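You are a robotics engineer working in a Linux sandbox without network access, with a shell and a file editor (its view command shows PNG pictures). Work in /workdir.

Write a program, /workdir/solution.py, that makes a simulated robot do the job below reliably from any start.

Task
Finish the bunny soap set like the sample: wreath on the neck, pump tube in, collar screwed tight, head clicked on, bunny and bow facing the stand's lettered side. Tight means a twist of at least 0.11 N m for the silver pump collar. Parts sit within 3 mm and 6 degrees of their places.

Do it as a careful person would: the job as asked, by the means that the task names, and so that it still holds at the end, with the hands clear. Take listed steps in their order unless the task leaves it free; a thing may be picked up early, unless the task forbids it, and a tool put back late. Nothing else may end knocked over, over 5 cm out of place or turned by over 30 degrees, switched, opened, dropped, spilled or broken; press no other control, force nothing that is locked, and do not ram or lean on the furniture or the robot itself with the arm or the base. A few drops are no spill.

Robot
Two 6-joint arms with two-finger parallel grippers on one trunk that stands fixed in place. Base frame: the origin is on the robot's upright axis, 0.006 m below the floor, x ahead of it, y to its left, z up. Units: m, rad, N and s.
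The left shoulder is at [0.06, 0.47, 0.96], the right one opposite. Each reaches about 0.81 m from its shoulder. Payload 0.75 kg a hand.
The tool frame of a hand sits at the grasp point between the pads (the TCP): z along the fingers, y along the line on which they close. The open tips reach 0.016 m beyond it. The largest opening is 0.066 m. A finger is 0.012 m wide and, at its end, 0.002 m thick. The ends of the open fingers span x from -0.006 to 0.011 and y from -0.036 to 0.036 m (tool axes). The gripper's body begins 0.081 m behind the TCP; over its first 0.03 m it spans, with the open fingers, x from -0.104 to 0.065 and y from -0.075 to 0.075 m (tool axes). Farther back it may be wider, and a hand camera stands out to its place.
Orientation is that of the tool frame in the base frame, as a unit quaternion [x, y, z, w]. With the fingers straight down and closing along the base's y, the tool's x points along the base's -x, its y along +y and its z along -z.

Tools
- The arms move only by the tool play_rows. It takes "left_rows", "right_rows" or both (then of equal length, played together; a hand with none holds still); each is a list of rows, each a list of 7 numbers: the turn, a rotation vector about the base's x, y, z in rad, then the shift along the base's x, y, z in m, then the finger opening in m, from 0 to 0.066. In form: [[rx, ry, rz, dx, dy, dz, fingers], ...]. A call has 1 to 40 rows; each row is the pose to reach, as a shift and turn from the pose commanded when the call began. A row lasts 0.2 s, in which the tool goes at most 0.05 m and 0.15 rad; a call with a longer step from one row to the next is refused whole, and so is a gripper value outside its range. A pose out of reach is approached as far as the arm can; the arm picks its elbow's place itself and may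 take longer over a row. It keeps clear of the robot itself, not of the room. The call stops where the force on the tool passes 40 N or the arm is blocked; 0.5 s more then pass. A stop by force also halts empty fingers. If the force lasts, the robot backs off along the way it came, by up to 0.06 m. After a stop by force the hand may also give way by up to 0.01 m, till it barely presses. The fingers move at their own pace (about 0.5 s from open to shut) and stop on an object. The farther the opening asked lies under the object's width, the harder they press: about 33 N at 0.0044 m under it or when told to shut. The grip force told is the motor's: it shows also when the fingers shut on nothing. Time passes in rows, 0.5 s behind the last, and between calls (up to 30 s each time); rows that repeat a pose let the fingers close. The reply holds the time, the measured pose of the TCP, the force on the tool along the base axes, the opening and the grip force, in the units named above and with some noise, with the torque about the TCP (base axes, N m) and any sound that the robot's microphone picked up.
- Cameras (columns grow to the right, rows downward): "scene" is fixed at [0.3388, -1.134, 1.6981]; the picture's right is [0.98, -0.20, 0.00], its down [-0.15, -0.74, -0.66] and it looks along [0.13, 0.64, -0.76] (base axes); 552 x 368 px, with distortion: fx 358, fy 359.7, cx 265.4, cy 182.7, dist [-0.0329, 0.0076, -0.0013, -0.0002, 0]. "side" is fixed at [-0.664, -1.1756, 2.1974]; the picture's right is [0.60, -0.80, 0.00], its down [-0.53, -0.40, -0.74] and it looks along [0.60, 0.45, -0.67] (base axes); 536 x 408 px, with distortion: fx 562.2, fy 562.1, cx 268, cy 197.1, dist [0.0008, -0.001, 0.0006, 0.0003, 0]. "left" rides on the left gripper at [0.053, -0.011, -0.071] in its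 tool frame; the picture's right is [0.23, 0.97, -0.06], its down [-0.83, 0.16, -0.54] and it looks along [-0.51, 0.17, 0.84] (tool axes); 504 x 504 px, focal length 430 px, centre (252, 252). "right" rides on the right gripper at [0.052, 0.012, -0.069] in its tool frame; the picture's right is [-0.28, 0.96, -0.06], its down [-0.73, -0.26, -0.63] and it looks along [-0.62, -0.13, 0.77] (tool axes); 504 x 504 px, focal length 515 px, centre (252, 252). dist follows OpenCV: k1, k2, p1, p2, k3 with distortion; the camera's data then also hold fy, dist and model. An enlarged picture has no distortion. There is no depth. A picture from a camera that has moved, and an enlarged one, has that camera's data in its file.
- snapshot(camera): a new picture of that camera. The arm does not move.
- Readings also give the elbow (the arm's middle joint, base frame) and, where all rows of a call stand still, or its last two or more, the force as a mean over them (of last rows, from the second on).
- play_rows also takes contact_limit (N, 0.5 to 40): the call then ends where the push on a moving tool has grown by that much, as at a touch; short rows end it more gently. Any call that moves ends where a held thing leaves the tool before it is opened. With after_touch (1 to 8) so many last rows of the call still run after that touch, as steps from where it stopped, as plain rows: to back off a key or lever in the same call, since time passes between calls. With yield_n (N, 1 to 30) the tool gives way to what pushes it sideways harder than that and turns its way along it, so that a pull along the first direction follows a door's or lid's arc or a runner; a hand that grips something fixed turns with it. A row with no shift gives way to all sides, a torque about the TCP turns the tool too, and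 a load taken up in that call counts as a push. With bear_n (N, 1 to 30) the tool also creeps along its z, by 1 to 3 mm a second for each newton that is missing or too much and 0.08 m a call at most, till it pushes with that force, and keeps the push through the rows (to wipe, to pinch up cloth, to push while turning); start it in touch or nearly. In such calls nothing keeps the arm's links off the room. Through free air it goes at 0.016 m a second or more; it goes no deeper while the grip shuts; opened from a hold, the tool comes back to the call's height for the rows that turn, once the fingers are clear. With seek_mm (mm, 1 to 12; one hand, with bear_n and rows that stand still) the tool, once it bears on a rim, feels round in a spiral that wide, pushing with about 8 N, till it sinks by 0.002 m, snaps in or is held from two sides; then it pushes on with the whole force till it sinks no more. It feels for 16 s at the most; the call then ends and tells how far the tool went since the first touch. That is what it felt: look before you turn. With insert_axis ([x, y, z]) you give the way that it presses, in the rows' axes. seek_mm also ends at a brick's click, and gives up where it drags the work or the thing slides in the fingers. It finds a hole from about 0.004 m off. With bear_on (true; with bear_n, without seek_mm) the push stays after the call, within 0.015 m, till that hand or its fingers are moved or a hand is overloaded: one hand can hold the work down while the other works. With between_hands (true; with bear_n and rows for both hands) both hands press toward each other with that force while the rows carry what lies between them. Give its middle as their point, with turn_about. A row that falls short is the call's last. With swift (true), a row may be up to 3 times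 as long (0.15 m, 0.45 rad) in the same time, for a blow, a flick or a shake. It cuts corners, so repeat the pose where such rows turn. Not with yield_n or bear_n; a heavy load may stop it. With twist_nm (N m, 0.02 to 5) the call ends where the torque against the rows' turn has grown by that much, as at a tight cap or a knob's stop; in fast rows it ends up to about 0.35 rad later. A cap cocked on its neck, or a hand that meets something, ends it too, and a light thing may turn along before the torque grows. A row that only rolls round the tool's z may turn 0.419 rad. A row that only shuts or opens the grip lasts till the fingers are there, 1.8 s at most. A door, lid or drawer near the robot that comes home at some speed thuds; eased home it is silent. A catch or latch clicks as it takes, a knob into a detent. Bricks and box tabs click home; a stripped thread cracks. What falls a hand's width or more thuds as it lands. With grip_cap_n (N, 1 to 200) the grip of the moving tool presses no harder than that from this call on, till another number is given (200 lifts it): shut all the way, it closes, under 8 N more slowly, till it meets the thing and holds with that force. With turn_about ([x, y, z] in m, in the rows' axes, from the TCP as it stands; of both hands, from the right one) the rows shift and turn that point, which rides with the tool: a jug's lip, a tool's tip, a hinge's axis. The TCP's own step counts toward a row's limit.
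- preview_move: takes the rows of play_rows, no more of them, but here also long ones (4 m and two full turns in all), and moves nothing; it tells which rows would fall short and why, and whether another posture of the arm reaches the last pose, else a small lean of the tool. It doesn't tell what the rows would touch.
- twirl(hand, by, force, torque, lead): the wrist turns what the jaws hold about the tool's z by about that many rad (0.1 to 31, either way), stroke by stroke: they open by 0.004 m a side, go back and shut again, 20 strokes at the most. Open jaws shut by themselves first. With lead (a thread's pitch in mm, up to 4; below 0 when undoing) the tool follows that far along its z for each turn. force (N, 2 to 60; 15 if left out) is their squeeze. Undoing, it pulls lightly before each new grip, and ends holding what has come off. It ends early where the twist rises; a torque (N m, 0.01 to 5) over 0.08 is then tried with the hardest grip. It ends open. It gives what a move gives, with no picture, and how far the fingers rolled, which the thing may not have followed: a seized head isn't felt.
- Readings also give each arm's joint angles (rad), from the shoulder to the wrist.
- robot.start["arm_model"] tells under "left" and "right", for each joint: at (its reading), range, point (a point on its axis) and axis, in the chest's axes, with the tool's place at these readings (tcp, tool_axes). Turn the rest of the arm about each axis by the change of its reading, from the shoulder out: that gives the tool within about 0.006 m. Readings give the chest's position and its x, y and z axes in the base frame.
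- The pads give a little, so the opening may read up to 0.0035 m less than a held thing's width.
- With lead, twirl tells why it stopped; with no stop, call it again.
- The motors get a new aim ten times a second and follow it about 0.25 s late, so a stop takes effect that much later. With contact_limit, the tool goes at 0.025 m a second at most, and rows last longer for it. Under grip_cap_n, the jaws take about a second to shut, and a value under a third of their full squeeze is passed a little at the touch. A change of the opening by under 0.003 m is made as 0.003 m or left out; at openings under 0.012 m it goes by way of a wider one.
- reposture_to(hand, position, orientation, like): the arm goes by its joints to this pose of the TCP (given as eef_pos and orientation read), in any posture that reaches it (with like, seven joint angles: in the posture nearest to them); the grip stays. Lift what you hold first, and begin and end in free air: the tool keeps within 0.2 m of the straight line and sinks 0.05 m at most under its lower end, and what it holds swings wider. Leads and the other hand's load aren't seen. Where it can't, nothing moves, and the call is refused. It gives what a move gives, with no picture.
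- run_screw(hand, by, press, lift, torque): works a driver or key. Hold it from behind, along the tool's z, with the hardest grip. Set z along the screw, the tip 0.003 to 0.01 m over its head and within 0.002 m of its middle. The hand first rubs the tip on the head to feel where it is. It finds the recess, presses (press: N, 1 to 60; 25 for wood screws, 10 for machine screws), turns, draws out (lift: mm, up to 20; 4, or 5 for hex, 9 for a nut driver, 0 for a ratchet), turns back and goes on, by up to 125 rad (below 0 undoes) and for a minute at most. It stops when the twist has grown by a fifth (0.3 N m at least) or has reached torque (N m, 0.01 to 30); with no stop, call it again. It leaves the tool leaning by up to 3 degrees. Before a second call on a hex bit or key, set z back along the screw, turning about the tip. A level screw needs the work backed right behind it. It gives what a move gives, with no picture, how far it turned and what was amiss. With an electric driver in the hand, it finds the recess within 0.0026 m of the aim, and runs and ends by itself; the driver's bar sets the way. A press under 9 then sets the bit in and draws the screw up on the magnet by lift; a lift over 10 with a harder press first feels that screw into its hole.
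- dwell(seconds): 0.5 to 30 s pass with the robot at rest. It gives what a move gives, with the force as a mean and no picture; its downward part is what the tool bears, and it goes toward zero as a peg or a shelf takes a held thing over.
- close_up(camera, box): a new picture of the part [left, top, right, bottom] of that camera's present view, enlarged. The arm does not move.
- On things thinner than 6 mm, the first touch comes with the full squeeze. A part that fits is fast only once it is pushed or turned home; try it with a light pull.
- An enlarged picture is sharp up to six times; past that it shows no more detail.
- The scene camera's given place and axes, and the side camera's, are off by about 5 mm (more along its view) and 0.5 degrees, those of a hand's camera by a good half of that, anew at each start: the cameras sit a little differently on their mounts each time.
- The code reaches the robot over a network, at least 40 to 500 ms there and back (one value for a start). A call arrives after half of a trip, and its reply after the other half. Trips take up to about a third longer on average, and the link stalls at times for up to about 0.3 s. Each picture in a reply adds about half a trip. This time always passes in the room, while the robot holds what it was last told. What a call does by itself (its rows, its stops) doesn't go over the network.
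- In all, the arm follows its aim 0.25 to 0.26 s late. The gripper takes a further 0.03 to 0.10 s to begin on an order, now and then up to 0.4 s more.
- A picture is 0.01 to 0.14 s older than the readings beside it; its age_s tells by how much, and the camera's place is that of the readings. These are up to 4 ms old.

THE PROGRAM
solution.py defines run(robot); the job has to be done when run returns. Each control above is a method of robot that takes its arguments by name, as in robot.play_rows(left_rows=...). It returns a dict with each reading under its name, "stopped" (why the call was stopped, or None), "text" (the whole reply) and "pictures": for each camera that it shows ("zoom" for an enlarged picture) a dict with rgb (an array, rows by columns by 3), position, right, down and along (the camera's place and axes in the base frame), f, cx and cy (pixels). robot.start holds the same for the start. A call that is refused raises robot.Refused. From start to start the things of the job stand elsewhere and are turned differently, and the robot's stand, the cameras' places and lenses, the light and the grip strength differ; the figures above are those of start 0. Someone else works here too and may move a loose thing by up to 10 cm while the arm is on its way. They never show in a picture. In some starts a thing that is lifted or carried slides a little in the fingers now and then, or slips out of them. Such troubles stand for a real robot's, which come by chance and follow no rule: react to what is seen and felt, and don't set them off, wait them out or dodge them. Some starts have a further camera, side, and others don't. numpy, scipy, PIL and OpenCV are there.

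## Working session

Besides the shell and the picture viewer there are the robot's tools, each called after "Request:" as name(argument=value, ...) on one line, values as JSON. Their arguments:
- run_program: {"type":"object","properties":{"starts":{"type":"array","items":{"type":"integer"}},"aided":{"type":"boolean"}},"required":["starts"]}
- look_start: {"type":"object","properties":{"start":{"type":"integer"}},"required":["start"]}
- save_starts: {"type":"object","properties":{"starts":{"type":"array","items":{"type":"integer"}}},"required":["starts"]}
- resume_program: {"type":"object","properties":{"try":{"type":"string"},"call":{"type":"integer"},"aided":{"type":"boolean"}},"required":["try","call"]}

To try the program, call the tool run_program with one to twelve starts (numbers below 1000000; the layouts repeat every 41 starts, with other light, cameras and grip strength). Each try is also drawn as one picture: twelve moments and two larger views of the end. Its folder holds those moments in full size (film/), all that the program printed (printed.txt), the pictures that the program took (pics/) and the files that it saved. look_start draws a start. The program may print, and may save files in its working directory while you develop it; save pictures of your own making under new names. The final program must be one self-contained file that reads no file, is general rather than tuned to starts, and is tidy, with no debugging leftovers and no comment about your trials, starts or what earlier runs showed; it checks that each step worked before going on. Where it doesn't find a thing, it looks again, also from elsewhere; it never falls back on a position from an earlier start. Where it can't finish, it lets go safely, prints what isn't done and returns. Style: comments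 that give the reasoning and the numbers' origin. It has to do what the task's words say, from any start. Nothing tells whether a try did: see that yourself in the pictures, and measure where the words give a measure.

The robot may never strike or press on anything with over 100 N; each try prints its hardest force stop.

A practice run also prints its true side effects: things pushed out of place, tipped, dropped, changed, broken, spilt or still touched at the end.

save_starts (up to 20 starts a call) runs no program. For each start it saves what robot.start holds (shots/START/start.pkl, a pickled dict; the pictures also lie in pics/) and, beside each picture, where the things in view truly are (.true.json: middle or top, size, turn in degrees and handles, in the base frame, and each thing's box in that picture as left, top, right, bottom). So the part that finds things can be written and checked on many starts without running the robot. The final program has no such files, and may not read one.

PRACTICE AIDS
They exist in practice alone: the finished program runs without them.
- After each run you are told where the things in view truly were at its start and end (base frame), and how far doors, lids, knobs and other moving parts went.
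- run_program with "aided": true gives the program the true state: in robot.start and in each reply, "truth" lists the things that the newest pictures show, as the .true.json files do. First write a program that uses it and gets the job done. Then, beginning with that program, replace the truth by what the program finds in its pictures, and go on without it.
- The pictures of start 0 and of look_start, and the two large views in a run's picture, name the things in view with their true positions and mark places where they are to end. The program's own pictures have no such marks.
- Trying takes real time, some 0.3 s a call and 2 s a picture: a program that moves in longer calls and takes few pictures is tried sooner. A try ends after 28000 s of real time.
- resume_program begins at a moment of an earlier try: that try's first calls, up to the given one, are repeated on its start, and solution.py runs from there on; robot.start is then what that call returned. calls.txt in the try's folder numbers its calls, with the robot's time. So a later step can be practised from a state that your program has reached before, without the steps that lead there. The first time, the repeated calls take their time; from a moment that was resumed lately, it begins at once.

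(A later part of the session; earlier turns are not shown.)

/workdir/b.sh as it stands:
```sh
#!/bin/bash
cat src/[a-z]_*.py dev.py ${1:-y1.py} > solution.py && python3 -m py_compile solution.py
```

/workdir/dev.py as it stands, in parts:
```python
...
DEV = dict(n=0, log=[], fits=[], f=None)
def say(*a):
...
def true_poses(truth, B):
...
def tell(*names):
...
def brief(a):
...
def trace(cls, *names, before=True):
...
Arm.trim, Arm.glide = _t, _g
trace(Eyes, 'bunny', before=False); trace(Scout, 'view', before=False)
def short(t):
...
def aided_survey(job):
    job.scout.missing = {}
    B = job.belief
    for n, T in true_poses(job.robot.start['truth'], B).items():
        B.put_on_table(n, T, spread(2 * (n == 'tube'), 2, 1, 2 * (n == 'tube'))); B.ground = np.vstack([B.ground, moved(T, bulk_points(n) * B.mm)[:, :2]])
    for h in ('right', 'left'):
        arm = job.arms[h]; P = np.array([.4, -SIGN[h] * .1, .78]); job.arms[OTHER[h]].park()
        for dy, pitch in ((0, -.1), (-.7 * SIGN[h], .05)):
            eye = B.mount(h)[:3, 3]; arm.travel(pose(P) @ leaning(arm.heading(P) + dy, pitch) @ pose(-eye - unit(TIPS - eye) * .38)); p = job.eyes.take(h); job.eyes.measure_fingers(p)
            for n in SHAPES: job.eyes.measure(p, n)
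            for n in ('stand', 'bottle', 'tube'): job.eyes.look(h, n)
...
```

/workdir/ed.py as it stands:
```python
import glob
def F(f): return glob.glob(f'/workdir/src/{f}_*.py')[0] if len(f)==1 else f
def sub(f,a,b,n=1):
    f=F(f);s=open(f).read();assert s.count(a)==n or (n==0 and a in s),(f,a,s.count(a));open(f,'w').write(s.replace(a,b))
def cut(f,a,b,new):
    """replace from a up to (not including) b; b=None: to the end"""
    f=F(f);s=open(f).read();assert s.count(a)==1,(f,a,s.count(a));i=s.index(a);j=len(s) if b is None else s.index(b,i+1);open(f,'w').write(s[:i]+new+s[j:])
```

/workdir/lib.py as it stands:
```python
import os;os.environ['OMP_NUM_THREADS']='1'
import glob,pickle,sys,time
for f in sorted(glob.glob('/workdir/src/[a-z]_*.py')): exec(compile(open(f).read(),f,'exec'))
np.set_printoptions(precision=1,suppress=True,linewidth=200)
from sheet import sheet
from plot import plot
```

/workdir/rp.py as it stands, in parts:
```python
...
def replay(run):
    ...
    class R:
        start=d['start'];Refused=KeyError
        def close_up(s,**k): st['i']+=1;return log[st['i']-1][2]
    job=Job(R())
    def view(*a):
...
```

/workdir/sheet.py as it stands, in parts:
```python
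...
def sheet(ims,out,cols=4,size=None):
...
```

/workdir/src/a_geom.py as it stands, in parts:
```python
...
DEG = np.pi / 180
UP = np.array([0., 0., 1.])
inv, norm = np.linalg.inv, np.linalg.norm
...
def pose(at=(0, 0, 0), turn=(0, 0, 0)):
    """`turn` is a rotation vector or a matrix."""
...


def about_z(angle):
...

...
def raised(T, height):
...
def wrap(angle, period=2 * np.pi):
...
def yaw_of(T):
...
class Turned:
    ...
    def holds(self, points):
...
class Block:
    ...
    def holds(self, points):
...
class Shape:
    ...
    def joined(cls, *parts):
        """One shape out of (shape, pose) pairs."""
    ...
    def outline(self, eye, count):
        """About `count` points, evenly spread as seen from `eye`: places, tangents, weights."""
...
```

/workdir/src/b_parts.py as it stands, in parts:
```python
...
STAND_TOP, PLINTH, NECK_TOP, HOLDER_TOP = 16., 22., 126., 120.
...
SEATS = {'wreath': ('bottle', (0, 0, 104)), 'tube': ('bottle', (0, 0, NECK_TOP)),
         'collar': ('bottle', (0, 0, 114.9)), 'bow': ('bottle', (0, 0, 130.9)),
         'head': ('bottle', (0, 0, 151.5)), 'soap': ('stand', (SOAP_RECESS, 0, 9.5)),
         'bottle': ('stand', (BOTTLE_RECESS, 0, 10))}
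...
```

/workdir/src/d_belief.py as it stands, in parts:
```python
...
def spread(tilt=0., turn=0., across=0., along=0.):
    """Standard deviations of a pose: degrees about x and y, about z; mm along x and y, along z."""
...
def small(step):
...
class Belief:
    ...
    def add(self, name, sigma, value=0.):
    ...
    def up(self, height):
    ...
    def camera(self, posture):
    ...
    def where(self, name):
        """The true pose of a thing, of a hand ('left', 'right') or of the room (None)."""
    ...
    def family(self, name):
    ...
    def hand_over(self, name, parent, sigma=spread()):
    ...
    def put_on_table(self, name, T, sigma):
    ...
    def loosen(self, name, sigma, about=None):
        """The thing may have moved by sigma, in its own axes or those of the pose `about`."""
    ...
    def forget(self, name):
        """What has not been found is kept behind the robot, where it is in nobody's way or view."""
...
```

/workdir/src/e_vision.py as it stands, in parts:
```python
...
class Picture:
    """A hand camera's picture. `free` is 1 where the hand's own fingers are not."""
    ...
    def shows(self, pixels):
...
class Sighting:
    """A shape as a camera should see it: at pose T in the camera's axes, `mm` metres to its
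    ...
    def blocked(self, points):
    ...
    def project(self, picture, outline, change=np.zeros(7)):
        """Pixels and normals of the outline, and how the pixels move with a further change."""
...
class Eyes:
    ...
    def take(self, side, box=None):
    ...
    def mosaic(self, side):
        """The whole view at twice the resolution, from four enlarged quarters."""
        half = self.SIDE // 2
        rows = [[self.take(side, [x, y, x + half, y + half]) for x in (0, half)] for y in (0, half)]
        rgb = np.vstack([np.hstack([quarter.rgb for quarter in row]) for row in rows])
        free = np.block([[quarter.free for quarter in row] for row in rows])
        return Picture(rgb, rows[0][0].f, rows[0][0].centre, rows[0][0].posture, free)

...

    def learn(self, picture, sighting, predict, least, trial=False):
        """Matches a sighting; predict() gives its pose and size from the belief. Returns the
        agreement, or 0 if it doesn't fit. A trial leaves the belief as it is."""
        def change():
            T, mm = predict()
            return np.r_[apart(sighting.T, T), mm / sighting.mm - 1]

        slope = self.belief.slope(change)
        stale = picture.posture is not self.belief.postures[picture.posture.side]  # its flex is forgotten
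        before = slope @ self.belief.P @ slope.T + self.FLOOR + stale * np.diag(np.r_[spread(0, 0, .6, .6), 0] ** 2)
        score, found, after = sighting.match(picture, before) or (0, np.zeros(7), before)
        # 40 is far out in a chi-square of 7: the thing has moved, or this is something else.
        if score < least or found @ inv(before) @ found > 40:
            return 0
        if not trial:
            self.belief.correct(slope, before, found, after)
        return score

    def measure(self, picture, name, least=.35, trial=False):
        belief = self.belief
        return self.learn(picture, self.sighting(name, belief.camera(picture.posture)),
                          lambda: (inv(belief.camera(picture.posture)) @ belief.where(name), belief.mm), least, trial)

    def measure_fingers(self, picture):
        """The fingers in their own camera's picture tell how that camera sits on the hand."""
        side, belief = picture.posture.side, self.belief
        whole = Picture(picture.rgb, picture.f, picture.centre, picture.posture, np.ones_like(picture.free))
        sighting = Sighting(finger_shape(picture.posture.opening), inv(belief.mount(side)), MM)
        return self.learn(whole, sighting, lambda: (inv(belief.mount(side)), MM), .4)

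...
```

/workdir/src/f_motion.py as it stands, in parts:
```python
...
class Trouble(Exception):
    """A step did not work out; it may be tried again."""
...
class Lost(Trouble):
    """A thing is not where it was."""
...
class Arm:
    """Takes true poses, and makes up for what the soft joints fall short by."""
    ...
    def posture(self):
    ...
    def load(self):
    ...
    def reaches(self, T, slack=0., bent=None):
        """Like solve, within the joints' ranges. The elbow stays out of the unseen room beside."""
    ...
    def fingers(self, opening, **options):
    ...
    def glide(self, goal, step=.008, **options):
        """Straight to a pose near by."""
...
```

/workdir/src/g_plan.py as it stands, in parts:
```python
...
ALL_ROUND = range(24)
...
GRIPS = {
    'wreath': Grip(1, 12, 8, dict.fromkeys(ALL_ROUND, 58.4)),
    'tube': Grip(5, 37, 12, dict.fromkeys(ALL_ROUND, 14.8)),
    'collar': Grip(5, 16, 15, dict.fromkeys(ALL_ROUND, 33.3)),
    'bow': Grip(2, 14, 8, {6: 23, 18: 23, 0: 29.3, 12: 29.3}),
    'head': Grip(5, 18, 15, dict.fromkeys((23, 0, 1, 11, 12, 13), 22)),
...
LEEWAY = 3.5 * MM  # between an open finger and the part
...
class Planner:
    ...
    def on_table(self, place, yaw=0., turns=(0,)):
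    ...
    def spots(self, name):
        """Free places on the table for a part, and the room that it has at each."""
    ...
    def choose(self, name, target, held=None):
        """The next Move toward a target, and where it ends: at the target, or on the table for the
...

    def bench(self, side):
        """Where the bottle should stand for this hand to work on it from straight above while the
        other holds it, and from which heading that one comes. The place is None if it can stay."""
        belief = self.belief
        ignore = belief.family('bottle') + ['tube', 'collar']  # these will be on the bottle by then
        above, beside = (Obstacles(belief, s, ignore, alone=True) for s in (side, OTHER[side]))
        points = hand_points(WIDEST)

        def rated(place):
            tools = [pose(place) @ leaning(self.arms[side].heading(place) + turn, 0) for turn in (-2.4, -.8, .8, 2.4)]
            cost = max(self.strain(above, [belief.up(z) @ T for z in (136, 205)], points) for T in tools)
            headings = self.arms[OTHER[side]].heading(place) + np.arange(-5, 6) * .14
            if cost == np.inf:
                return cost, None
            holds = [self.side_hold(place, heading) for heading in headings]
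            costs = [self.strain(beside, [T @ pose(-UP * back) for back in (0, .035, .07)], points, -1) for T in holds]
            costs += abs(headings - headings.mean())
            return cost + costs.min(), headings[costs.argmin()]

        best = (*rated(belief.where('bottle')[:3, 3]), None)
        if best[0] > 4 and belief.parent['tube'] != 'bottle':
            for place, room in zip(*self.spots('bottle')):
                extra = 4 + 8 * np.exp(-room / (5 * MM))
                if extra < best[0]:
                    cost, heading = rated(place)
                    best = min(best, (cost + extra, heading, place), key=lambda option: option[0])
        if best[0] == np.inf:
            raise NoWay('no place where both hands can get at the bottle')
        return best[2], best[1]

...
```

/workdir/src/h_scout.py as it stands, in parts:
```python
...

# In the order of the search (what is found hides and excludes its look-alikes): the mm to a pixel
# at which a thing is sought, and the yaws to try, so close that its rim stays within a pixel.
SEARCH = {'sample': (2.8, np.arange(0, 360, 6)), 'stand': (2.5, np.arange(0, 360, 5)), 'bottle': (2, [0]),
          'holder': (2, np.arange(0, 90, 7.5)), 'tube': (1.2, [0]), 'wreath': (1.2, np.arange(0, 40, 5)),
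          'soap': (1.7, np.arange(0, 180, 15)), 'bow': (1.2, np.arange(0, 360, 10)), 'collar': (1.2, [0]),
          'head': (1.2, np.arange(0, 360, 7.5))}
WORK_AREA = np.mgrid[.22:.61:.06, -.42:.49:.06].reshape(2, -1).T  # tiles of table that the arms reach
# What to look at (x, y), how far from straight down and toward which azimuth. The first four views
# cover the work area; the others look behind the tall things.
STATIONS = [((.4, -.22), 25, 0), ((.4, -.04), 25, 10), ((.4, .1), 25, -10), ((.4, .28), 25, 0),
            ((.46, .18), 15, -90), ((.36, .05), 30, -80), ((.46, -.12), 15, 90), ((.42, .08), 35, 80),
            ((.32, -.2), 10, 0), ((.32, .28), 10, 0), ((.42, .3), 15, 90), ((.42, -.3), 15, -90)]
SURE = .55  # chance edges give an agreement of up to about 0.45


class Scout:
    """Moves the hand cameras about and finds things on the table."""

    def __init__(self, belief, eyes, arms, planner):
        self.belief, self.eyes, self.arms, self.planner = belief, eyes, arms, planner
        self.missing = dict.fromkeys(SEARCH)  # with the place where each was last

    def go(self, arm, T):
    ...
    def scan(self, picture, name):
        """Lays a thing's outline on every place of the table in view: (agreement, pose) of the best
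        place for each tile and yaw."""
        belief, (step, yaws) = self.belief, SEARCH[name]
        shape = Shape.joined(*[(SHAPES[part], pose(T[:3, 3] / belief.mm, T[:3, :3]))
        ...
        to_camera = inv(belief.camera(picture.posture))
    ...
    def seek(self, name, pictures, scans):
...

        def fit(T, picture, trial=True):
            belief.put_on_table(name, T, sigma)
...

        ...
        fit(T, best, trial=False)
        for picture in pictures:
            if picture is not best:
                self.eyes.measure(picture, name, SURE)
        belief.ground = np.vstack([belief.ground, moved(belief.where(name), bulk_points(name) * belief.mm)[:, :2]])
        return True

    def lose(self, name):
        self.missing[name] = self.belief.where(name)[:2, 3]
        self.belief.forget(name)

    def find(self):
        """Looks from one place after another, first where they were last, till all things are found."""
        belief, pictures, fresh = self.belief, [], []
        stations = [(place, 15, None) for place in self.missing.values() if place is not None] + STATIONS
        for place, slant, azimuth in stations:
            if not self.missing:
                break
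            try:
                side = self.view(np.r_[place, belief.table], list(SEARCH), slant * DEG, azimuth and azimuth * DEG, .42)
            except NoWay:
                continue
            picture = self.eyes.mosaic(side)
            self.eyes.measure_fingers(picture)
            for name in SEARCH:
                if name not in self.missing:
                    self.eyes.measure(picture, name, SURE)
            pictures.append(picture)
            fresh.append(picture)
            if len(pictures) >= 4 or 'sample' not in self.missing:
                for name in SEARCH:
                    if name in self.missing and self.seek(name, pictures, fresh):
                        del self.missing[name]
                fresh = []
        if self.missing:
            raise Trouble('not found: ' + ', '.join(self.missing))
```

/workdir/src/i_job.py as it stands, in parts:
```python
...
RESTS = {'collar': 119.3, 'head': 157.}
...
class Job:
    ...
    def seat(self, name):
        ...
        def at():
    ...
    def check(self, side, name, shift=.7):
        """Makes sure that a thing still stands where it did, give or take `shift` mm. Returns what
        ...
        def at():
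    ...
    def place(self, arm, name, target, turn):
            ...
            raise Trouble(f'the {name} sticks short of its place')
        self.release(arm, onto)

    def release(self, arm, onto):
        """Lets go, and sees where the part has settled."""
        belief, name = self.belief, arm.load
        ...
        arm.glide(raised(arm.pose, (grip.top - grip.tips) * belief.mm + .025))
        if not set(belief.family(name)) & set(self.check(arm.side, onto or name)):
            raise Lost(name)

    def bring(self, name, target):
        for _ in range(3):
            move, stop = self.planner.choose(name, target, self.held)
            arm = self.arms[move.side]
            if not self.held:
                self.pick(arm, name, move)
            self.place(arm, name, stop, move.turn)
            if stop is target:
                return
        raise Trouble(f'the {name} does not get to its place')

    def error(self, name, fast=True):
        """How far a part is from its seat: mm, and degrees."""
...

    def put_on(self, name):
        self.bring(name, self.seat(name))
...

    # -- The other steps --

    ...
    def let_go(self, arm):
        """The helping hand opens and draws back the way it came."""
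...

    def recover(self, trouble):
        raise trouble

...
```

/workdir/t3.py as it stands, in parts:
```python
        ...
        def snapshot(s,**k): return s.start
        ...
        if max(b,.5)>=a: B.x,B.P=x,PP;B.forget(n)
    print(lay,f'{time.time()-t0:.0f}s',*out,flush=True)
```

View /workdir/v/a.jpg

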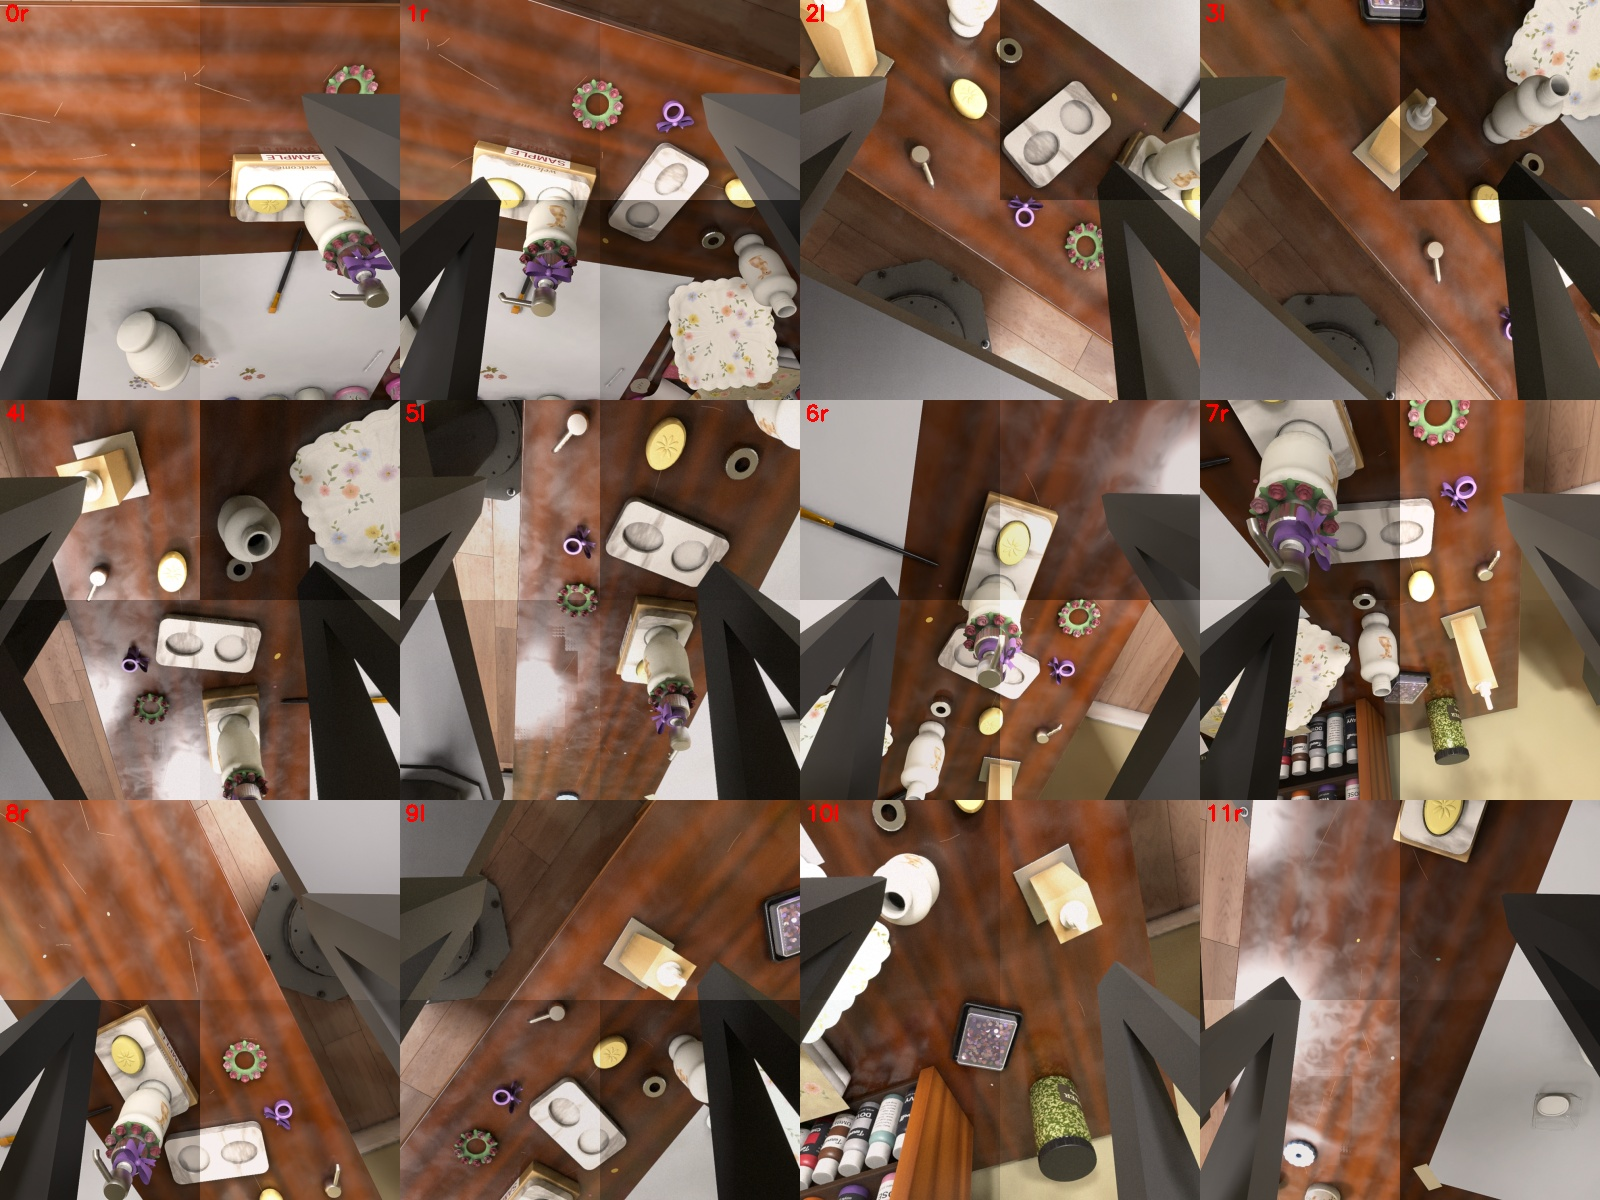

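```bash
cd /workdir && python3 - <<'EOF'
from ed import *
cut('e',"        half = self.SIDE // 2\n        rows","    def close_up",'''        def joined(left, right):  # each has its own exposure
            gain = np.sqrt(np.median((left[:, -1] + 1.) / (right[:, 0] + 1.), 0))
            return np.hstack([left / gain, right * gain]).swapaxes(0, 1)

        half = self.SIDE // 2
        rows = [[self.take(side, [x, y, x + half, y + half]) for x in (0, half)] for y in (0, half)]
        rgb = joined(*[joined(left.rgb, right.rgb) for left, right in rows])
        free = np.block([[quarter.free for quarter in row] for row in rows])
        return Picture(np.ascontiguousarray(rgb, np.float32), rows[0][0].f, rows[0][0].centre, rows[0][0].posture, free)

''')
EOF
cat > t4.py <<'EOF'
from rp import *
for run in sys.argv[1:]:
    job=replay(f'runs/026_start{run}');B=job.belief;t0=time.time();sc=[];bad=[];out=[]
    om,os_,omatch=job.eyes.measure,job.scout.seek,_match;last={}
    def mt(s,p,C):
        r=omatch(s,p,C)
        if r: last['px']=s.project(p,s.outline(120,r[1]),r[1])[0]
        return r
    Sighting.match=mt
    def m(p,n,l=.35,trial=False,**k):
        r=om(p,n,.2 if trial else l,trial,**k)
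        if trial and r: sc.append((r,B.where(n),p,last['px']))
        return r if r>=l else 0
    def seek(n,*a):
        sc.clear();ok=os_(n,*a);O=true_poses(job.robot.start['truth'],B)[n];good=lambda T:norm((T-O)[:2,3])<.03
        a=max([s[0] for s in sc if good(s[1])],default=0);F=sorted([s for s in sc if not good(s[1])],key=lambda s:-s[0]);b=F[0][0] if F else 0
        out.append(f'{job.st["n"]}{n[:3]} {a:.2f}/{b:.2f}'.replace('0.','.'))
        for r,T,p,px in F[:1]:
            if r>.4:
                c=px.mean(0);h=np.ptp(px,axis=0).max()*.8+5;k=100/h;im=np.uint8(np.clip(cv2.warpAffine(p.rgb[:,:,::-1],np.array([[k,0,100-k*c[0]],[0,k,100-k*c[1]]]),(200,200)),0,255))
                for q in px: cv2.circle(im,np.int32((q-c)*k+100),1,(0,255,0))
                cv2.putText(im,f'{run} {n} {r:.2f}',(3,14),0,.5,(0,255,255));bad.append(im)
        return ok
    job.eyes.measure=m;job.scout.seek=seek
    try: job.scout.find()
    except Trouble as e: out.append(str(e))
    O=true_poses(job.robot.start['truth'],B);per=dict(sample=360,stand=360,holder=90,soap=180,bow=360,head=360)
    print(run,f'{time.time()-t0:.0f}s',*out,'\n   err',*[f'{n[:3]} {norm((B.where(n)-O[n])[:2,3])*1e3:.0f}'+(f'/{wrap((yaw_of(B.where(n))-yaw_of(O[n]))/DEG,per[n]):.0f}' if n in per else '') for n in SEARCH],f's {B.mm*1e3:.3f} t {B.table:.4f}',flush=True)
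    pickle.dump(bad,open(f'/tmp/bad{run}.pkl','wb'))
EOF
cat > t4.sh <<'EOF'
rm -f /tmp/bad*.pkl; echo ${@:-41 42 43 44 45 46 47 48 49 52} | xargs -n1 -P2 python3 t4.py
python3 -c "
import glob,pickle;from sheet import sheet
b=sum([pickle.load(open(f,'rb')) for f in sorted(glob.glob('/tmp/bad*.pkl'))],[]);print(len(b));b and sheet(b[:32],'v/a.jpg',8)"
EOF
chmod +x t4.sh; ./t4.sh 41 42 43 44
```

```text
0Traceback (most recent call last):
  File "/workdir/t4.py", line 4, in <module>
    om,os_,omatch=job.eyes.measure,job.scout.seek,_match;last={}
                                                  ^^^^^^
NameError: name '_match' is not defined
Traceback (most recent call last):
  File "/workdir/t4.py", line 4, in <module>
    om,os_,omatch=job.eyes.measure,job.scout.seek,_match;last={}
                                                  ^^^^^^
NameError: name '_match' is not defined
Traceback (most recent call last):
  File "/workdir/t4.py", line 4, in <module>
    om,os_,omatch=job.eyes.measure,job.scout.seek,_match;last={}
                                                  ^^^^^^
NameError: name '_match' is not defined
Traceback (most recent call last):
  File "/workdir/t4.py", line 4, in <module>
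    om,os_,omatch=job.eyes.measure,job.scout.seek,_match;last={}
                                                  ^^^^^^
NameError: name '_match' is not defined
```

View /workdir/v/a.jpg

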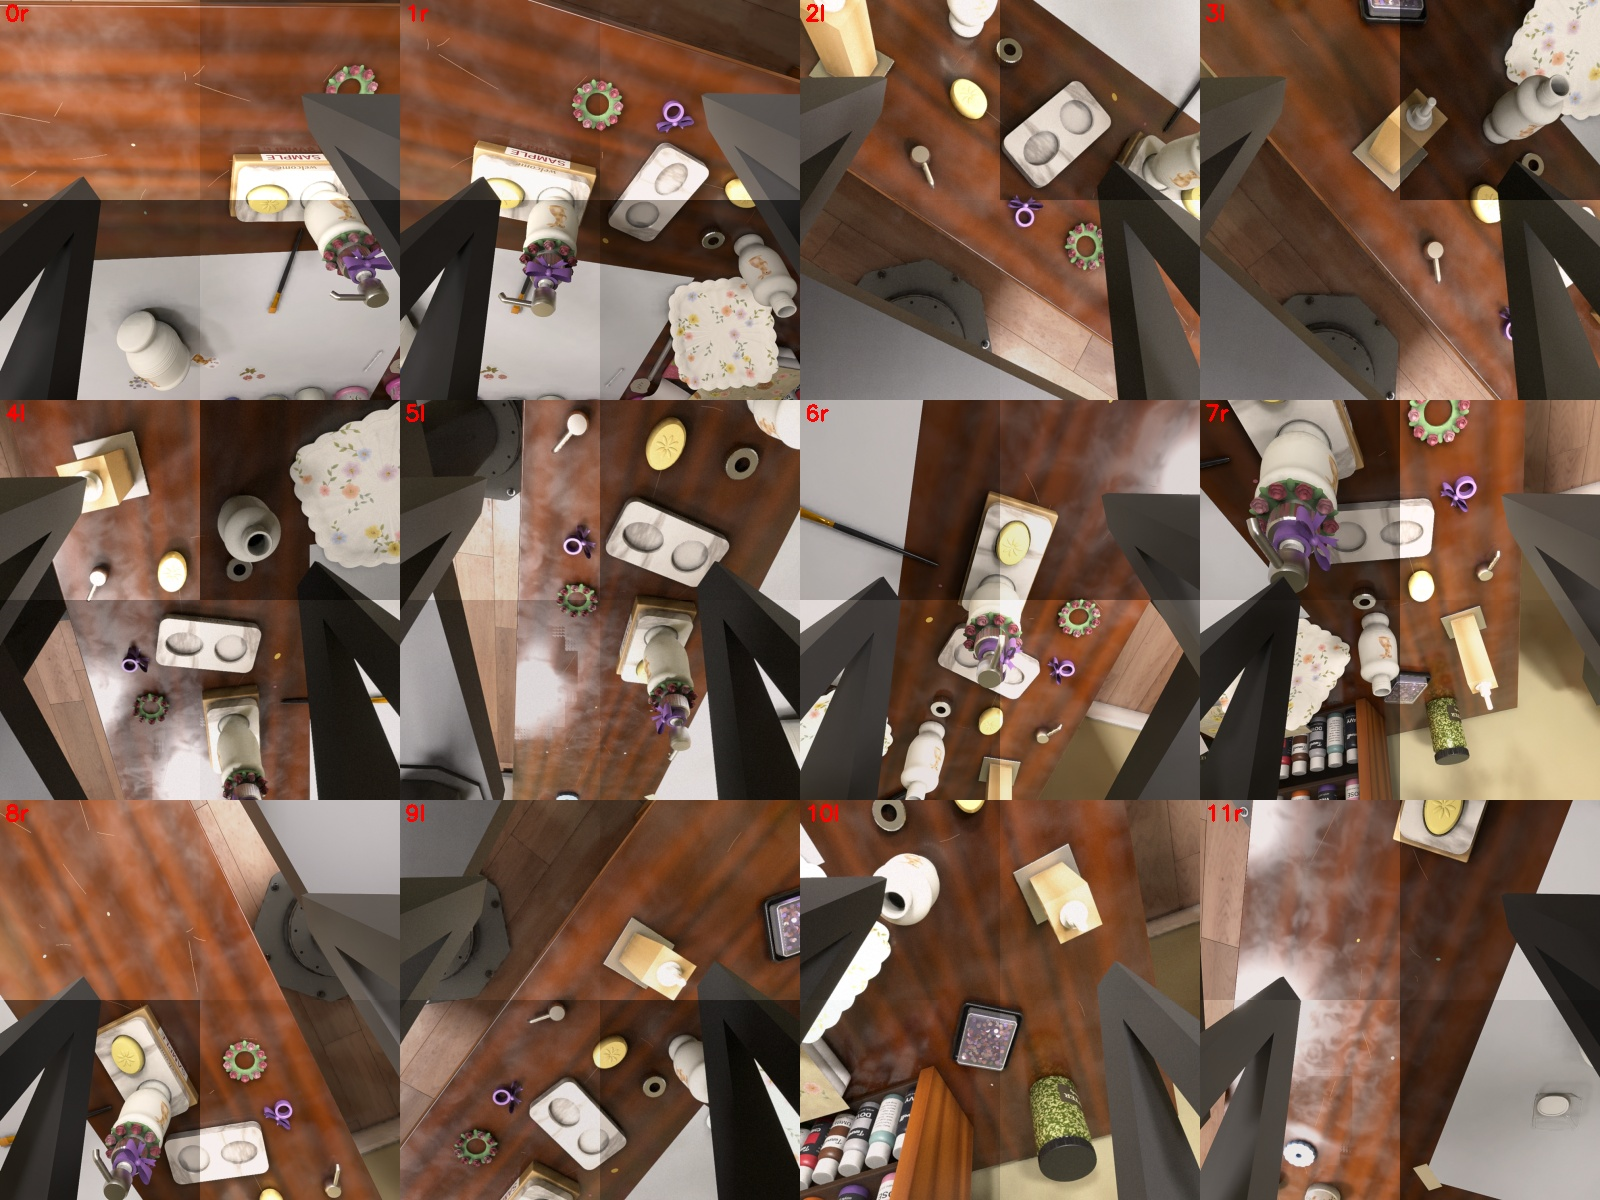

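```bash
cd /workdir && python3 - <<'EOF'
from ed import *
sub('e',"least, trial=False):\n        \"\"\"Matches","least):\n        \"\"\"Matches")
sub('e'," A trial leaves the belief as it is.","")
sub('e',"        if not trial:\n            self.belief.correct","        self.belief.correct")
sub('e',"least=.35, trial=False)","least=.35)")
sub('e',"belief.mm), least, trial)","belief.mm), least)")
sub('e',"    def measure_fingers",'''    def share(self, picture, name):
        """How much of a thing's outline is in view."""
        sighting = self.sighting(name, self.belief.camera(picture.posture))
        outline = Sighting(sighting.shape, sighting.T, sighting.mm).outline(180)
        seen = picture.shows(sighting.project(picture, outline)[0]) & ~sighting.blocked(outline[0])
        return np.average(seen, weights=outline[2])

    def measure_fingers''')
cut('h',"        def fit(T, picture, trial=True)","        for picture in pictures:",'''        def fit(T, picture):
            belief.put_on_table(name, T, sigma)
            return self.eyes.measure(picture, name)

        def rated(T, picture):
            """A short piece of outline fits nearly anywhere, so it counts for less."""
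            state = belief.x.copy(), belief.P.copy()
            score = fit(T, picture) * min(self.eyes.share(picture, name) / .8, 1)
            belief.x, belief.P = state
            return score

        trials = [(rated(T, picture), T, picture) for picture in scans
                  for _, T in sorted(self.scan(picture, name), key=lambda found: -found[0])[:5]]
        score, T, best = max(trials, key=lambda trial: trial[0], default=(0, None, None))
        if score < SURE:
            belief.forget(name)
            return False
        if name == 'stand':  # only its recesses tell one end from the other
            T = max(T, T @ about_z(np.pi), key=lambda S: rated(S, best))
        fit(T, best)
''')
sub('t4.py',",_match;",",Sighting.match;")
cut('t4.py',"    def m(p,n","    def seek",'''    osh=job.eyes.share
    def m(p,n,*a): last['r']=om(p,n,*a);return last['r']
    def sh(p,n):
        v=osh(p,n)
        if last['r']: sc.append((last['r']*min(v/.8,1),B.where(n),p,last['px']))
        return v
    job.eyes.share=sh
''')
EOF
./t4.sh 41 42 43 44
```

```text
41 228s 4sam .64/.34 4sta .87/.10 4bot .77/.20 4hol .75/.39 4tub .46/.00 4wre .77/.00 4soa .88/.00 4bow .85/.00 4col .74/.05 4hea .81/.42 5tub .58/.00 
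   err sam 9/-1 sta 11/-1 bot 11 hol 12/-1 tub 11 wre 12 soa 10/-1 bow 9/-0 col 10 hea 8/-1 s 0.938 t 0.7606
42 237s 4sam .66/.00 4sta .84/.49 4bot .73/.00 4hol .73/.25 4tub .44/.00 4wre .77/.00 4soa .83/.36 4bow .83/.15 4col .70/.26 4hea .69/.04 5tub .41/.00 6tub .00/.00 7tub .00/.00 8tub .33/.00 9tub .00/.00 10tub .00/.00 11tub .43/.00 12tub .00/.00 not found: tube 
   err sam 2/1 sta 2/0 bot 2 hol 3/-0 tub 2432 wre 2 soa 1/0 bow 2/0 col 2 hea 2/2 s 0.997 t 0.7672
43 249s 4sam .63/.41 4sta .90/.00 4bot .59/.00 4hol .79/.00 4tub .60/.15 4wre .78/.00 4soa .87/.41 4bow .82/.00 4col .74/.07 4hea .75/.48 
   err sam 3/0 sta 2/1 bot 1 hol 2/1 tub 1 wre 1 soa 3/-0 bow 2/1 col 3 hea 2/1 s 1.047 t 0.7592
44 256s 4sam .62/.00 4sta .96/.11 4bot .79/.05 4hol .82/.46 4tub .68/.00 4wre .77/.00 4soa .89/.40 4bow .81/.19 4col .77/.06 4hea .77/.36 
   err sam 3/-1 sta 2/-0 bot 3 hol 3/0 tub 3 wre 2 soa 3/0 bow 3/0 col 3 hea 2/0 s 0.930 t 0.7604
6
```

View /workdir/v/a.jpg

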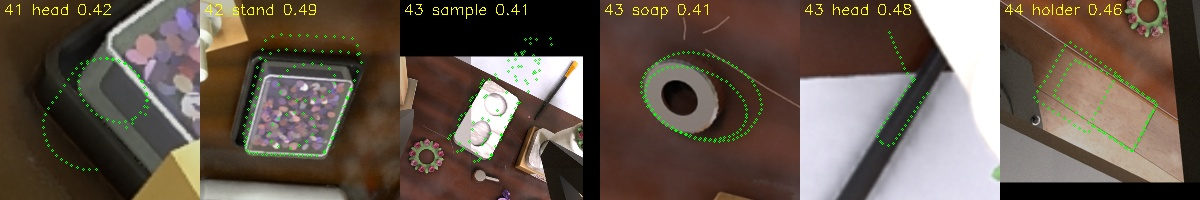

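```bash
cd /workdir && python3 -m cProfile -o /tmp/p t4.py 45 & cd /workdir; python3 t4.py 52; wait; python3 -c "
import pstats;pstats.Stats('/tmp/p').sort_stats('cumtime').print_stats('workdir',12)" | tail -16 | cut -c1-130
```

```text
52 230s 4sam .64/.51 4sta .70/.00 4bot .78/.02 4hol .68/.39 4tub .64/.00 4wre .74/.00 4soa .85/.20 4bow .74/.40 4col .78/.00 4hea .74/.38 
   err sam 6/0 sta 7/0 bot 8 hol 8/-1 tub 6 wre 8 soa 7/-1 bow 8/0 col 8 hea 7/-0 s 0.943 t 0.7659
45 303s 4sam .65/.40 4sta .78/.57 4bot .80/.28 4hol .80/.24 4tub .30/.00 4wre .73/.00 4soa .82/.18 4bow .82/.41 4col .78/.37 4hea .70/.50 5tub .00/.00 6tub .00/.00 7tub .00/.00 8tub .00/.00 9tub .00/.00 10tub .54/.00 11tub .15/.00 12tub .00/.00 not found: tube 
   err sam 1/-1 sta 2/-1 bot 3 hol 3/-1 tub 2394 wre 3 soa 2/0 bow 2/-1 col 3 hea 2/-1 s 1.058 t 0.7604

   ncalls  tottime  percall  cumtime  percall filename:lineno(function)
        1    0.006    0.006  303.239  303.239 /workdir/src/h_scout.py:116(find)
       18    0.025    0.001  296.879   16.493 /workdir/src/h_scout.py:81(seek)
       48   41.139    0.857  250.754    5.224 /workdir/src/h_scout.py:49(scan)
    53001    1.007    0.000  127.087    0.002 /workdir/src/e_vision.py:104(outline)
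    50598   49.098    0.001   73.323    0.001 /workdir/src/e_vision.py:56(agreements)
    53001   22.659    0.000   70.485    0.001 /workdir/src/a_geom.py:184(outline)
    54863   18.605    0.000   52.866    0.001 /workdir/src/a_geom.py:210(hides)
      316    0.019    0.000   49.881    0.158 /workdir/src/e_vision.py:256(learn)
      304    0.003    0.000   49.537    0.163 /workdir/src/e_vision.py:273(measure)
      205    0.001    0.000   43.816    0.214 /workdir/src/h_scout.py:86(fit)
      316    0.016    0.000   43.522    0.138 /workdir/src/e_vision.py:169(match)
      196    0.002    0.000   42.655    0.218 /workdir/src/h_scout.py:90(rated)
```

```bash
cd /workdir && cat > t5.py <<'EOF'
from rp import *
ims=[]
for run in (42,45):
    job=replay(f'runs/026_start{run}');B=job.belief;aid=true_poses(job.robot.start['truth'],B)
    for n,T in aid.items(): B.put_on_table(n,T,spread(3*(n=='tube'),2,2,3*(n=='tube')))
    for k in range(12):
        s=job.scout.view();p=job.eyes.mosaic(s)
        for n in SEARCH:
            if n!='tube': job.eyes.measure(p,n,.55)
        if job.eyes.share(p,'tube')<.2: continue
        sh=job.eyes.share(p,'tube');r=job.eyes.measure(p,'tube',.1);si=job.eyes.sighting('tube',B.camera(p.posture));px=si.project(p,si.outline(200))[0]
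        c=px.mean(0);h=np.ptp(px,axis=0).max()*.8+5;q=100/h;im=np.uint8(np.clip(cv2.warpAffine(p.rgb[:,:,::-1],np.array([[q,0,100-q*c[0]],[0,q,100-q*c[1]]]),(200,200)),0,255))
        for z in px: cv2.circle(im,np.int32((z-c)*q+100),0,(0,255,0))
        cv2.putText(im,f'{run} {k} {r:.2f} {sh:.2f}',(3,14),0,.5,(0,255,255));ims.append(im)
sheet(ims,'v/a.jpg',6)
EOF
python3 t5.py
```

```text
(no output)
```

View /workdir/v/a.jpg

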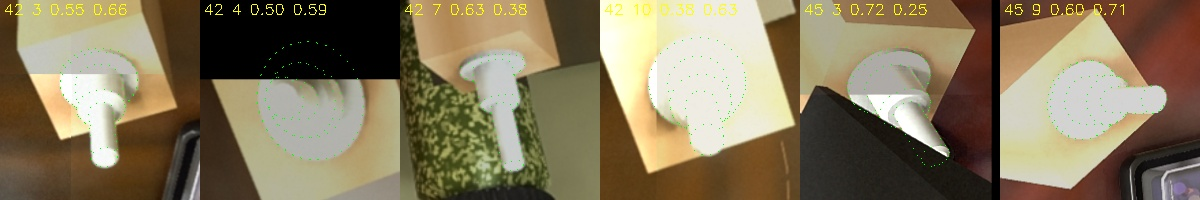

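```bash
cd /workdir && python3 - <<'EOF'
from ed import *
sub('e','''"""How much of a thing's outline is in view."""''','''"""How much of a thing's outline is in view, of what lies over its foot."""''')
sub('e',"weights=outline[2])","weights=outline[2] * (outline[0][:, 2] >= 0))")
cut('h',"# In the order of the search","WORK_AREA",'''# In the order of the search (what is found hides and excludes its look-alikes): the mm to a pixel
# at which a thing is sought; the yaws to try, so close that its rim stays within a pixel; and the
# agreement that it needs, between what the thing itself gives and what the craft supplies do.
Search = namedtuple('Search', 'step yaws sure')
SEARCH = {
    'sample': Search(2.8, np.arange(0, 360, 6), .55),
    'stand': Search(2.5, np.arange(0, 360, 5), .64),
    'bottle': Search(2, [0], .55),
    'holder': Search(2, np.arange(0, 90, 7.5), .58),
    'tube': Search(1.2, [0], .4),
    'wreath': Search(1.2, np.arange(0, 40, 5), .55),
    'soap': Search(1.7, np.arange(0, 180, 15), .65),
    'bow': Search(1.2, np.arange(0, 360, 10), .6),
    'collar': Search(1.2, [0], .57),
    'head': Search(1.2, np.arange(0, 360, 7.5), .6),
}
''')
sub('h',"SURE = .55  # chance edges give an agreement of up to about 0.45\n","")
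sub('h',"        self.missing = dict.fromkeys(SEARCH)  # with the place where each was last\n","        self.missing = list(SEARCH)\n        self.hints = []  # places to look at first\n")
sub('h',"belief, (step, yaws) = self.belief","belief, (step, yaws, _) = self.belief")
sub('h',"if score < SURE","if score < SEARCH[name].sure")
sub('h',"                self.eyes.measure(picture, name, SURE)\n        belief.ground","                self.eyes.measure(picture, name, SEARCH[name].sure)\n        belief.ground")
cut('h',"    def lose(self",None,'''    def lose(self, name):
        self.missing.append(name)
        self.hints.append(np.r_[self.belief.where(name)[:2, 3], self.belief.table])
        self.belief.forget(name)

    def tour(self):
        """Brings a camera to one place after another, and yields its side."""
        for place, slant, azimuth in STATIONS:
            hinted = True
            while hinted:
                hinted = bool(self.hints)
                try:
                    if hinted:
                        yield self.view(self.hints.pop(), list(SEARCH), 20 * DEG, distance=.35)
                    else:
                        yield self.view(np.r_[place, self.belief.table], list(SEARCH), slant * DEG, azimuth * DEG, .42)
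                except NoWay:
                    continue

    def find(self):
        """Looks about till all things are found. At first nothing is decided on fewer than the four
        views that cover the work area, so that each thing can outdo its look-alikes."""
        belief, tour, pictures, fresh = self.belief, self.tour(), [], []
        while self.missing:
            side = next(tour, None)
            if side is None:
                raise Trouble('not found: ' + ', '.join(self.missing))
            picture = self.eyes.mosaic(side)
            self.eyes.measure_fingers(picture)
            for name in [name for name in SEARCH if name not in self.missing]:
                self.eyes.measure(picture, name, SEARCH[name].sure)
            pictures.append(picture)
            fresh.append(picture)
            if len(pictures) < 4 and 'sample' in self.missing:
                continue
            for name in [name for name in SEARCH if name in self.missing]:
                if self.seek(name, pictures, fresh):
                    self.missing.remove(name)
                    if name == 'holder':
                        self.hints.append((belief.where(name) @ belief.up(HOLDER_TOP))[:3, 3])
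            fresh = []
        self.hints = []
''')
cut('i',"    def put_on(self","    # -- The other steps",'''    def sits(self, name, fast=True):
        """Within the task's 3 mm and 6 degrees, less what the pictures may be off by. A part that
        only rests where it is to be made fast has more leeway."""
        if self.belief.parent[name] != SEATS[name][0]:
            return False
        shift, turn = self.error(name, fast)
        return shift < 2.5 and turn < 4.5 if fast or name not in RESTS else shift < 3.5 and turn < 8

    def inspect(self, name):
        """Looks at a part that has been put on, from one side after another till it shows."""
        belief, onto = self.belief, self.belief.parent[name]
        for azimuth in (None, -np.pi / 2, np.pi / 2):
            side = self.scout.view(belief.where(name)[:3, 3] + UP * .01, belief.family(onto), 55 * DEG, azimuth)
            belief.loosen(name, spread(3, 3, 1.5, 2))
            if set(belief.family(name)) & set(self.check(side, onto)):
                return
        raise Lost(name)

    def put_on(self, name):
        if not self.sits(name, fast=False):
            seen = self.bring(name, self.seat(name))
            if not seen or not self.sits(name, fast=False):
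                self.inspect(name)
        if not self.sits(name, fast=False):
            raise Trouble('the {} sits {:.1f} mm and {:.0f} degrees off'.format(name, *self.error(name, fast=False)))

''')
sub('i',"        self.release(arm, onto)\n","        return self.release(arm, onto)\n")
sub('i','"""Lets go, and sees where the part has settled."""','"""Lets go, and looks where the part has settled. True if it shows."""')
sub('i',"""        if not set(belief.family(name)) & set(self.check(arm.side, onto or name)):
            raise Lost(name)
""","""        return bool(set(belief.family(name)) & set(self.check(arm.side, onto or name)))
""")
sub('i',"""            self.place(arm, name, stop, move.turn)
            if stop is target:
                return
""","""            seen = self.place(arm, name, stop, move.turn)
            if stop is target:
                return seen
""")
sub('i',"""    def bring(self, name, target):
        for _ in range(3):
""","""    def bring(self, name, target):
        \"\"\"Takes a part to a target, by way of the table if need be. True if it is seen there.\"\"\"
        for _ in range(3):
""")
sub('i',"""        if not self.sits(name, fast=False):
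            seen = self.bring""","""        if not self.sits(name, fast=False):
            clearing = None if self.held else self.planner.clearing(name, self.seat(name))
            if clearing:
                self.bring(*clearing)
            seen = self.bring""")
sub('g',"    def bench(self",'''    def possible(self, name, target):
        try:
            return bool(self.choose(name, target))
        except NoWay:
            return False

    def clearing(self, name, target):
        """If no hand can get at a part: the neighbour that has to make way, and a Target for it."""
        belief, place = self.belief, self.belief.where(name)[:3, 3]
        if self.possible(name, target):
            return None
        loose = [other for other in GRIPS if belief.parent[other] is None and other not in (name, 'tube')]
        for other in sorted(loose, key=lambda other: norm(belief.where(other)[:3, 3] - place))[:3]:
            places, room = self.spots(other)
            promise = np.minimum(room, .03) + .2 * np.minimum(norm(places - place, axis=1), .15)
            for spot in places[np.argsort(-promise)[:60:10]]:
                aside = self.on_table(spot, yaw_of(belief.where(other)))
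                origin, belief.origin[other] = belief.origin[other], aside.at() @ inv(small(belief[other]))
                helps = self.possible(name, target)
                belief.origin[other] = origin
                if helps and self.possible(other, aside):
                    return other, aside
        return None

    def bench(self''')
cut('i',"    def recover(self",None,'''    def withdraw(self, arm):
        """Out from between the things: straight up, as far as the arm goes."""
        if arm.bent < 0:
            return self.let_go(arm)
        if not arm.load and arm.opening == 0:
            arm.fingers(arm.posture.opening + 3 * LEEWAY)
        for height in np.arange(self.belief.table + .3 - arm.pose[2, 3], .01, -.02):
            if arm.reaches(raised(arm.pose, height), .1) is not None:
                return arm.glide(raised(arm.pose, height), step=.015)

    def recover(self, trouble):
        """Gets the hands clear, and marks what has to be looked for."""
        belief, lost = self.belief, {trouble.name} if isinstance(trouble, Lost) else set()
        if 'tube' in lost and belief.parent['tube'] is None:
            lost.add('holder')
        for arm in self.arms.values():
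            if arm.load and not self.holds(arm):
                lost.add(arm.load)
                belief.hand_over(arm.load, None)
                self.held = None
        for way in (self.withdraw, Arm.park):
            for arm in sorted(self.arms.values(), key=lambda arm: -arm.pose[2, 3]):
                self.try_to(f'{arm.side} hand clear', lambda: way(arm))
        for name in lost:
            self.scout.lose(name)

    def set_down(self):
        """Puts what a hand still holds on the freest place of the table that it can reach."""
        name = self.arms[self.held.side].load
        places, room = self.planner.spots(name)
        for place in places[np.argsort(-room)[::15]]:
            if self.held:
                self.try_to(f'{name} set down', lambda: self.bring(name, self.planner.on_table(place, turns=ALL_ROUND)))

    def try_to(self, title, action):
        """Returns the trouble, if there was any."""
        try:
            action()
        except (Trouble, self.robot.Refused) as trouble:
            print(f'{title}: {trouble}')
            return trouble

    def attempt(self, title, step):
        for _ in range(5):
            trouble = self.try_to(title, self.scout.find) or self.try_to(title, step)
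            if not trouble:
                return True
            self.recover(trouble)
        return False

    def steps(self):
        return [
            ('wreath on the neck', lambda: self.put_on('wreath')),
            ('bottle within both hands\\' reach', self.make_room),
            ('pump tube in', lambda: self.put_on('tube')),
            ('collar on', lambda: self.put_on('collar')),
            ('collar screwed tight', self.screw),
            ('bunny found', self.find_front),
            ('bow on', lambda: self.put_on('bow')),
            ('head on', lambda: self.put_on('head')),
            ('head clicked', self.click),
            ('soap on the stand', lambda: self.put_on('soap')),
            ('bottle on the stand', lambda: self.put_on('bottle')),
        ]

    def run(self):
        steps = self.steps()
        while steps and self.attempt(*steps[0]):
            steps.pop(0)
        if self.held:
            self.set_down()
        self.recover(None)
        print('Not done: ' + ', '.join(title for title, _ in steps) if steps else 'The soap set is finished.')


def run(robot):
    Job(robot).run()
''')
sub('dev.py',"job.scout.missing = {}","job.scout.missing = []")
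sub('dev.py',"trace(Eyes, 'bunny', before=False)","""_seek = Scout.seek
def _s(s, name, *a):
    DEV['quiet'] = True; r = _seek(s, name, *a); DEV['quiet'] = False; say('seek', name, r, brief(s.belief.where(name)), round(yaw_of(s.belief.where(name)) / DEG)); return r
Scout.seek = _s
trace(Eyes, 'bunny', before=False)""")
EOF
cat > y3.py <<'EOF'
@harness
def run(robot):
    job = Job(robot); job.run()
    if robot.start.get('truth'):
        robot.snapshot(camera='scene')
        try: job.eyes.take(job.scout.view(job.belief.where('bottle')[:3, 3] + UP * .09, list(SEARCH), 50 * DEG, distance=.25))
        except Trouble: pass
        tell(*SEATS, 'stand')
EOF
./b.sh y3.py; cat mock2.py | head -50; cat mm.sh
```

```text
"""ideal kinematics, no vision: planning test. usage: mock2.py layouts..."""
from lib import *
import traceback,json
from lay import T as TR
exec(compile(open('dev.py').read(),'dev.py','exec'))
checkpoint=lambda *a:None
class Mock:
    class Refused(Exception): pass
    def __init__(s,st):
        s.start=pickle.load(open(f'/workdir/shots/{st}/start.pkl','rb'));s.start['truth']=list(TR[st].values());s.n=0;s.bent={h:1 for h in SIGN}
        s.T={h:Posture(s.start,h).read for h in SIGN};s.o={h:.066 for h in SIGN}
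    def reply(s):
        r=dict(stopped=None,text='',heard='snap');s.n+=1
        for h,T in s.T.items():
            q=inverse(h,T,s.bent[h]);assert q is not None
            r.update({h+'_eef_pos':T[:3,3].tolist(),h+'_orientation':Rotation.from_matrix(T[:3,:3]).as_quat(),h+'_opening':s.o[h],h+'_gripper_force':0,h+'_contact_force':[0,0,0],h+'_wrist_torque':[0,0,0],h+'_joint angles':np.insert(q,2,0)})
        return r
    def play_rows(s,**k):
        for h in SIGN:
            if h+'_rows' in k:
                assert 0<len(k[h+'_rows'])<=40;json.dumps(k);w=np.array(k[h+'_rows'][-1]);s.T[h]=stepped(s.T[h],w[:6])
                if w[6]: s.o[h]=w[6]
                elif 'grip_cap_n' in k: s.o[h]-=.008 if s.o[h]<.066 else .006
        return s.reply()
    def reposture_to(s,hand,like,**k): q=np.delete(like,2);s.T[hand]=forward(hand,q);s.bent[hand]=np.sign(q[4]);return s.reply()
Eyes.look=lambda s,side,*n:list(n);Eyes.take=Eyes.close_up=Eyes.measure=Eyes.measure_fingers=lambda *a,**k:1;Eyes.bunny=lambda *a:0.
_st=Job.stroke
def st(s,arm): _st(s,arm);B=s.belief;B.put('collar','bottle',lambda:B.up(114.9));return True
Job.stroke=st
_er=Job.error;Job.error=lambda s,n,fast=True:(0,0) if n=='head' else _er(s,n,fast)
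def rec(s,t): raise t
Job.recover=rec;Arm.PLAY=Arm.PLAY*0
for lay in map(int,sys.argv[1:]):
    out=[]
    def say(*a):
        if a[0]=='>' and a[1]=='place': out.append(a[2].split()[1]+':'+DEV['mv']+('' if a[2].split()[2] in('bottle','stand') else '->T'))
        if a[1:2]==('choose',): m=a[4].split()[0][1:].split('/');DEV['mv']=m[0][0]+m[2][1:]+m[4]
        if a[1:2]==('bench',): out.append('B')
    m=Mock(lay%20);job=Job(m);B=job.belief;t=TR[lay%20]['marble soap stand'];B.x[0]=t['size'][0]/.14;B.x[1]=t['foot_top_z'][0];t0=time.time()
    if lay>=20:
        rng=np.random.default_rng(lay);d=rng.uniform(-.03,.03,2);m.start['truth']=[dict(t,centre=np.array(t['centre'][:2])+d,yaw=t['yaw']+(rng.uniform(0,360) if short(t) in('bottle','bow') else 180*rng.integers(2)*(short(t)!='sample'))) for t in m.start['truth']]
    try:
        aided_survey(job)
        for title,step in job.steps(): job.attempt(title,step)
        for a in job.arms.values(): a.park()
    except Trouble as e: out.append('FAIL '+str(e)+' '+'>'.join(f.name for f in traceback.extract_tb(e.__traceback__)[4:] if f.name not in('w','<lambda>','attempt')))
    print(lay,m.n,f'{time.time()-t0:.0f}s',*out,flush=True)
#!/bin/bash
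( python3 mock2.py $(seq $1 2 $2) & python3 mock2.py $(seq $(($1+1)) 2 $2); wait ) 2>&1 | grep -v "^[a-z ']*:" | sort -n
```

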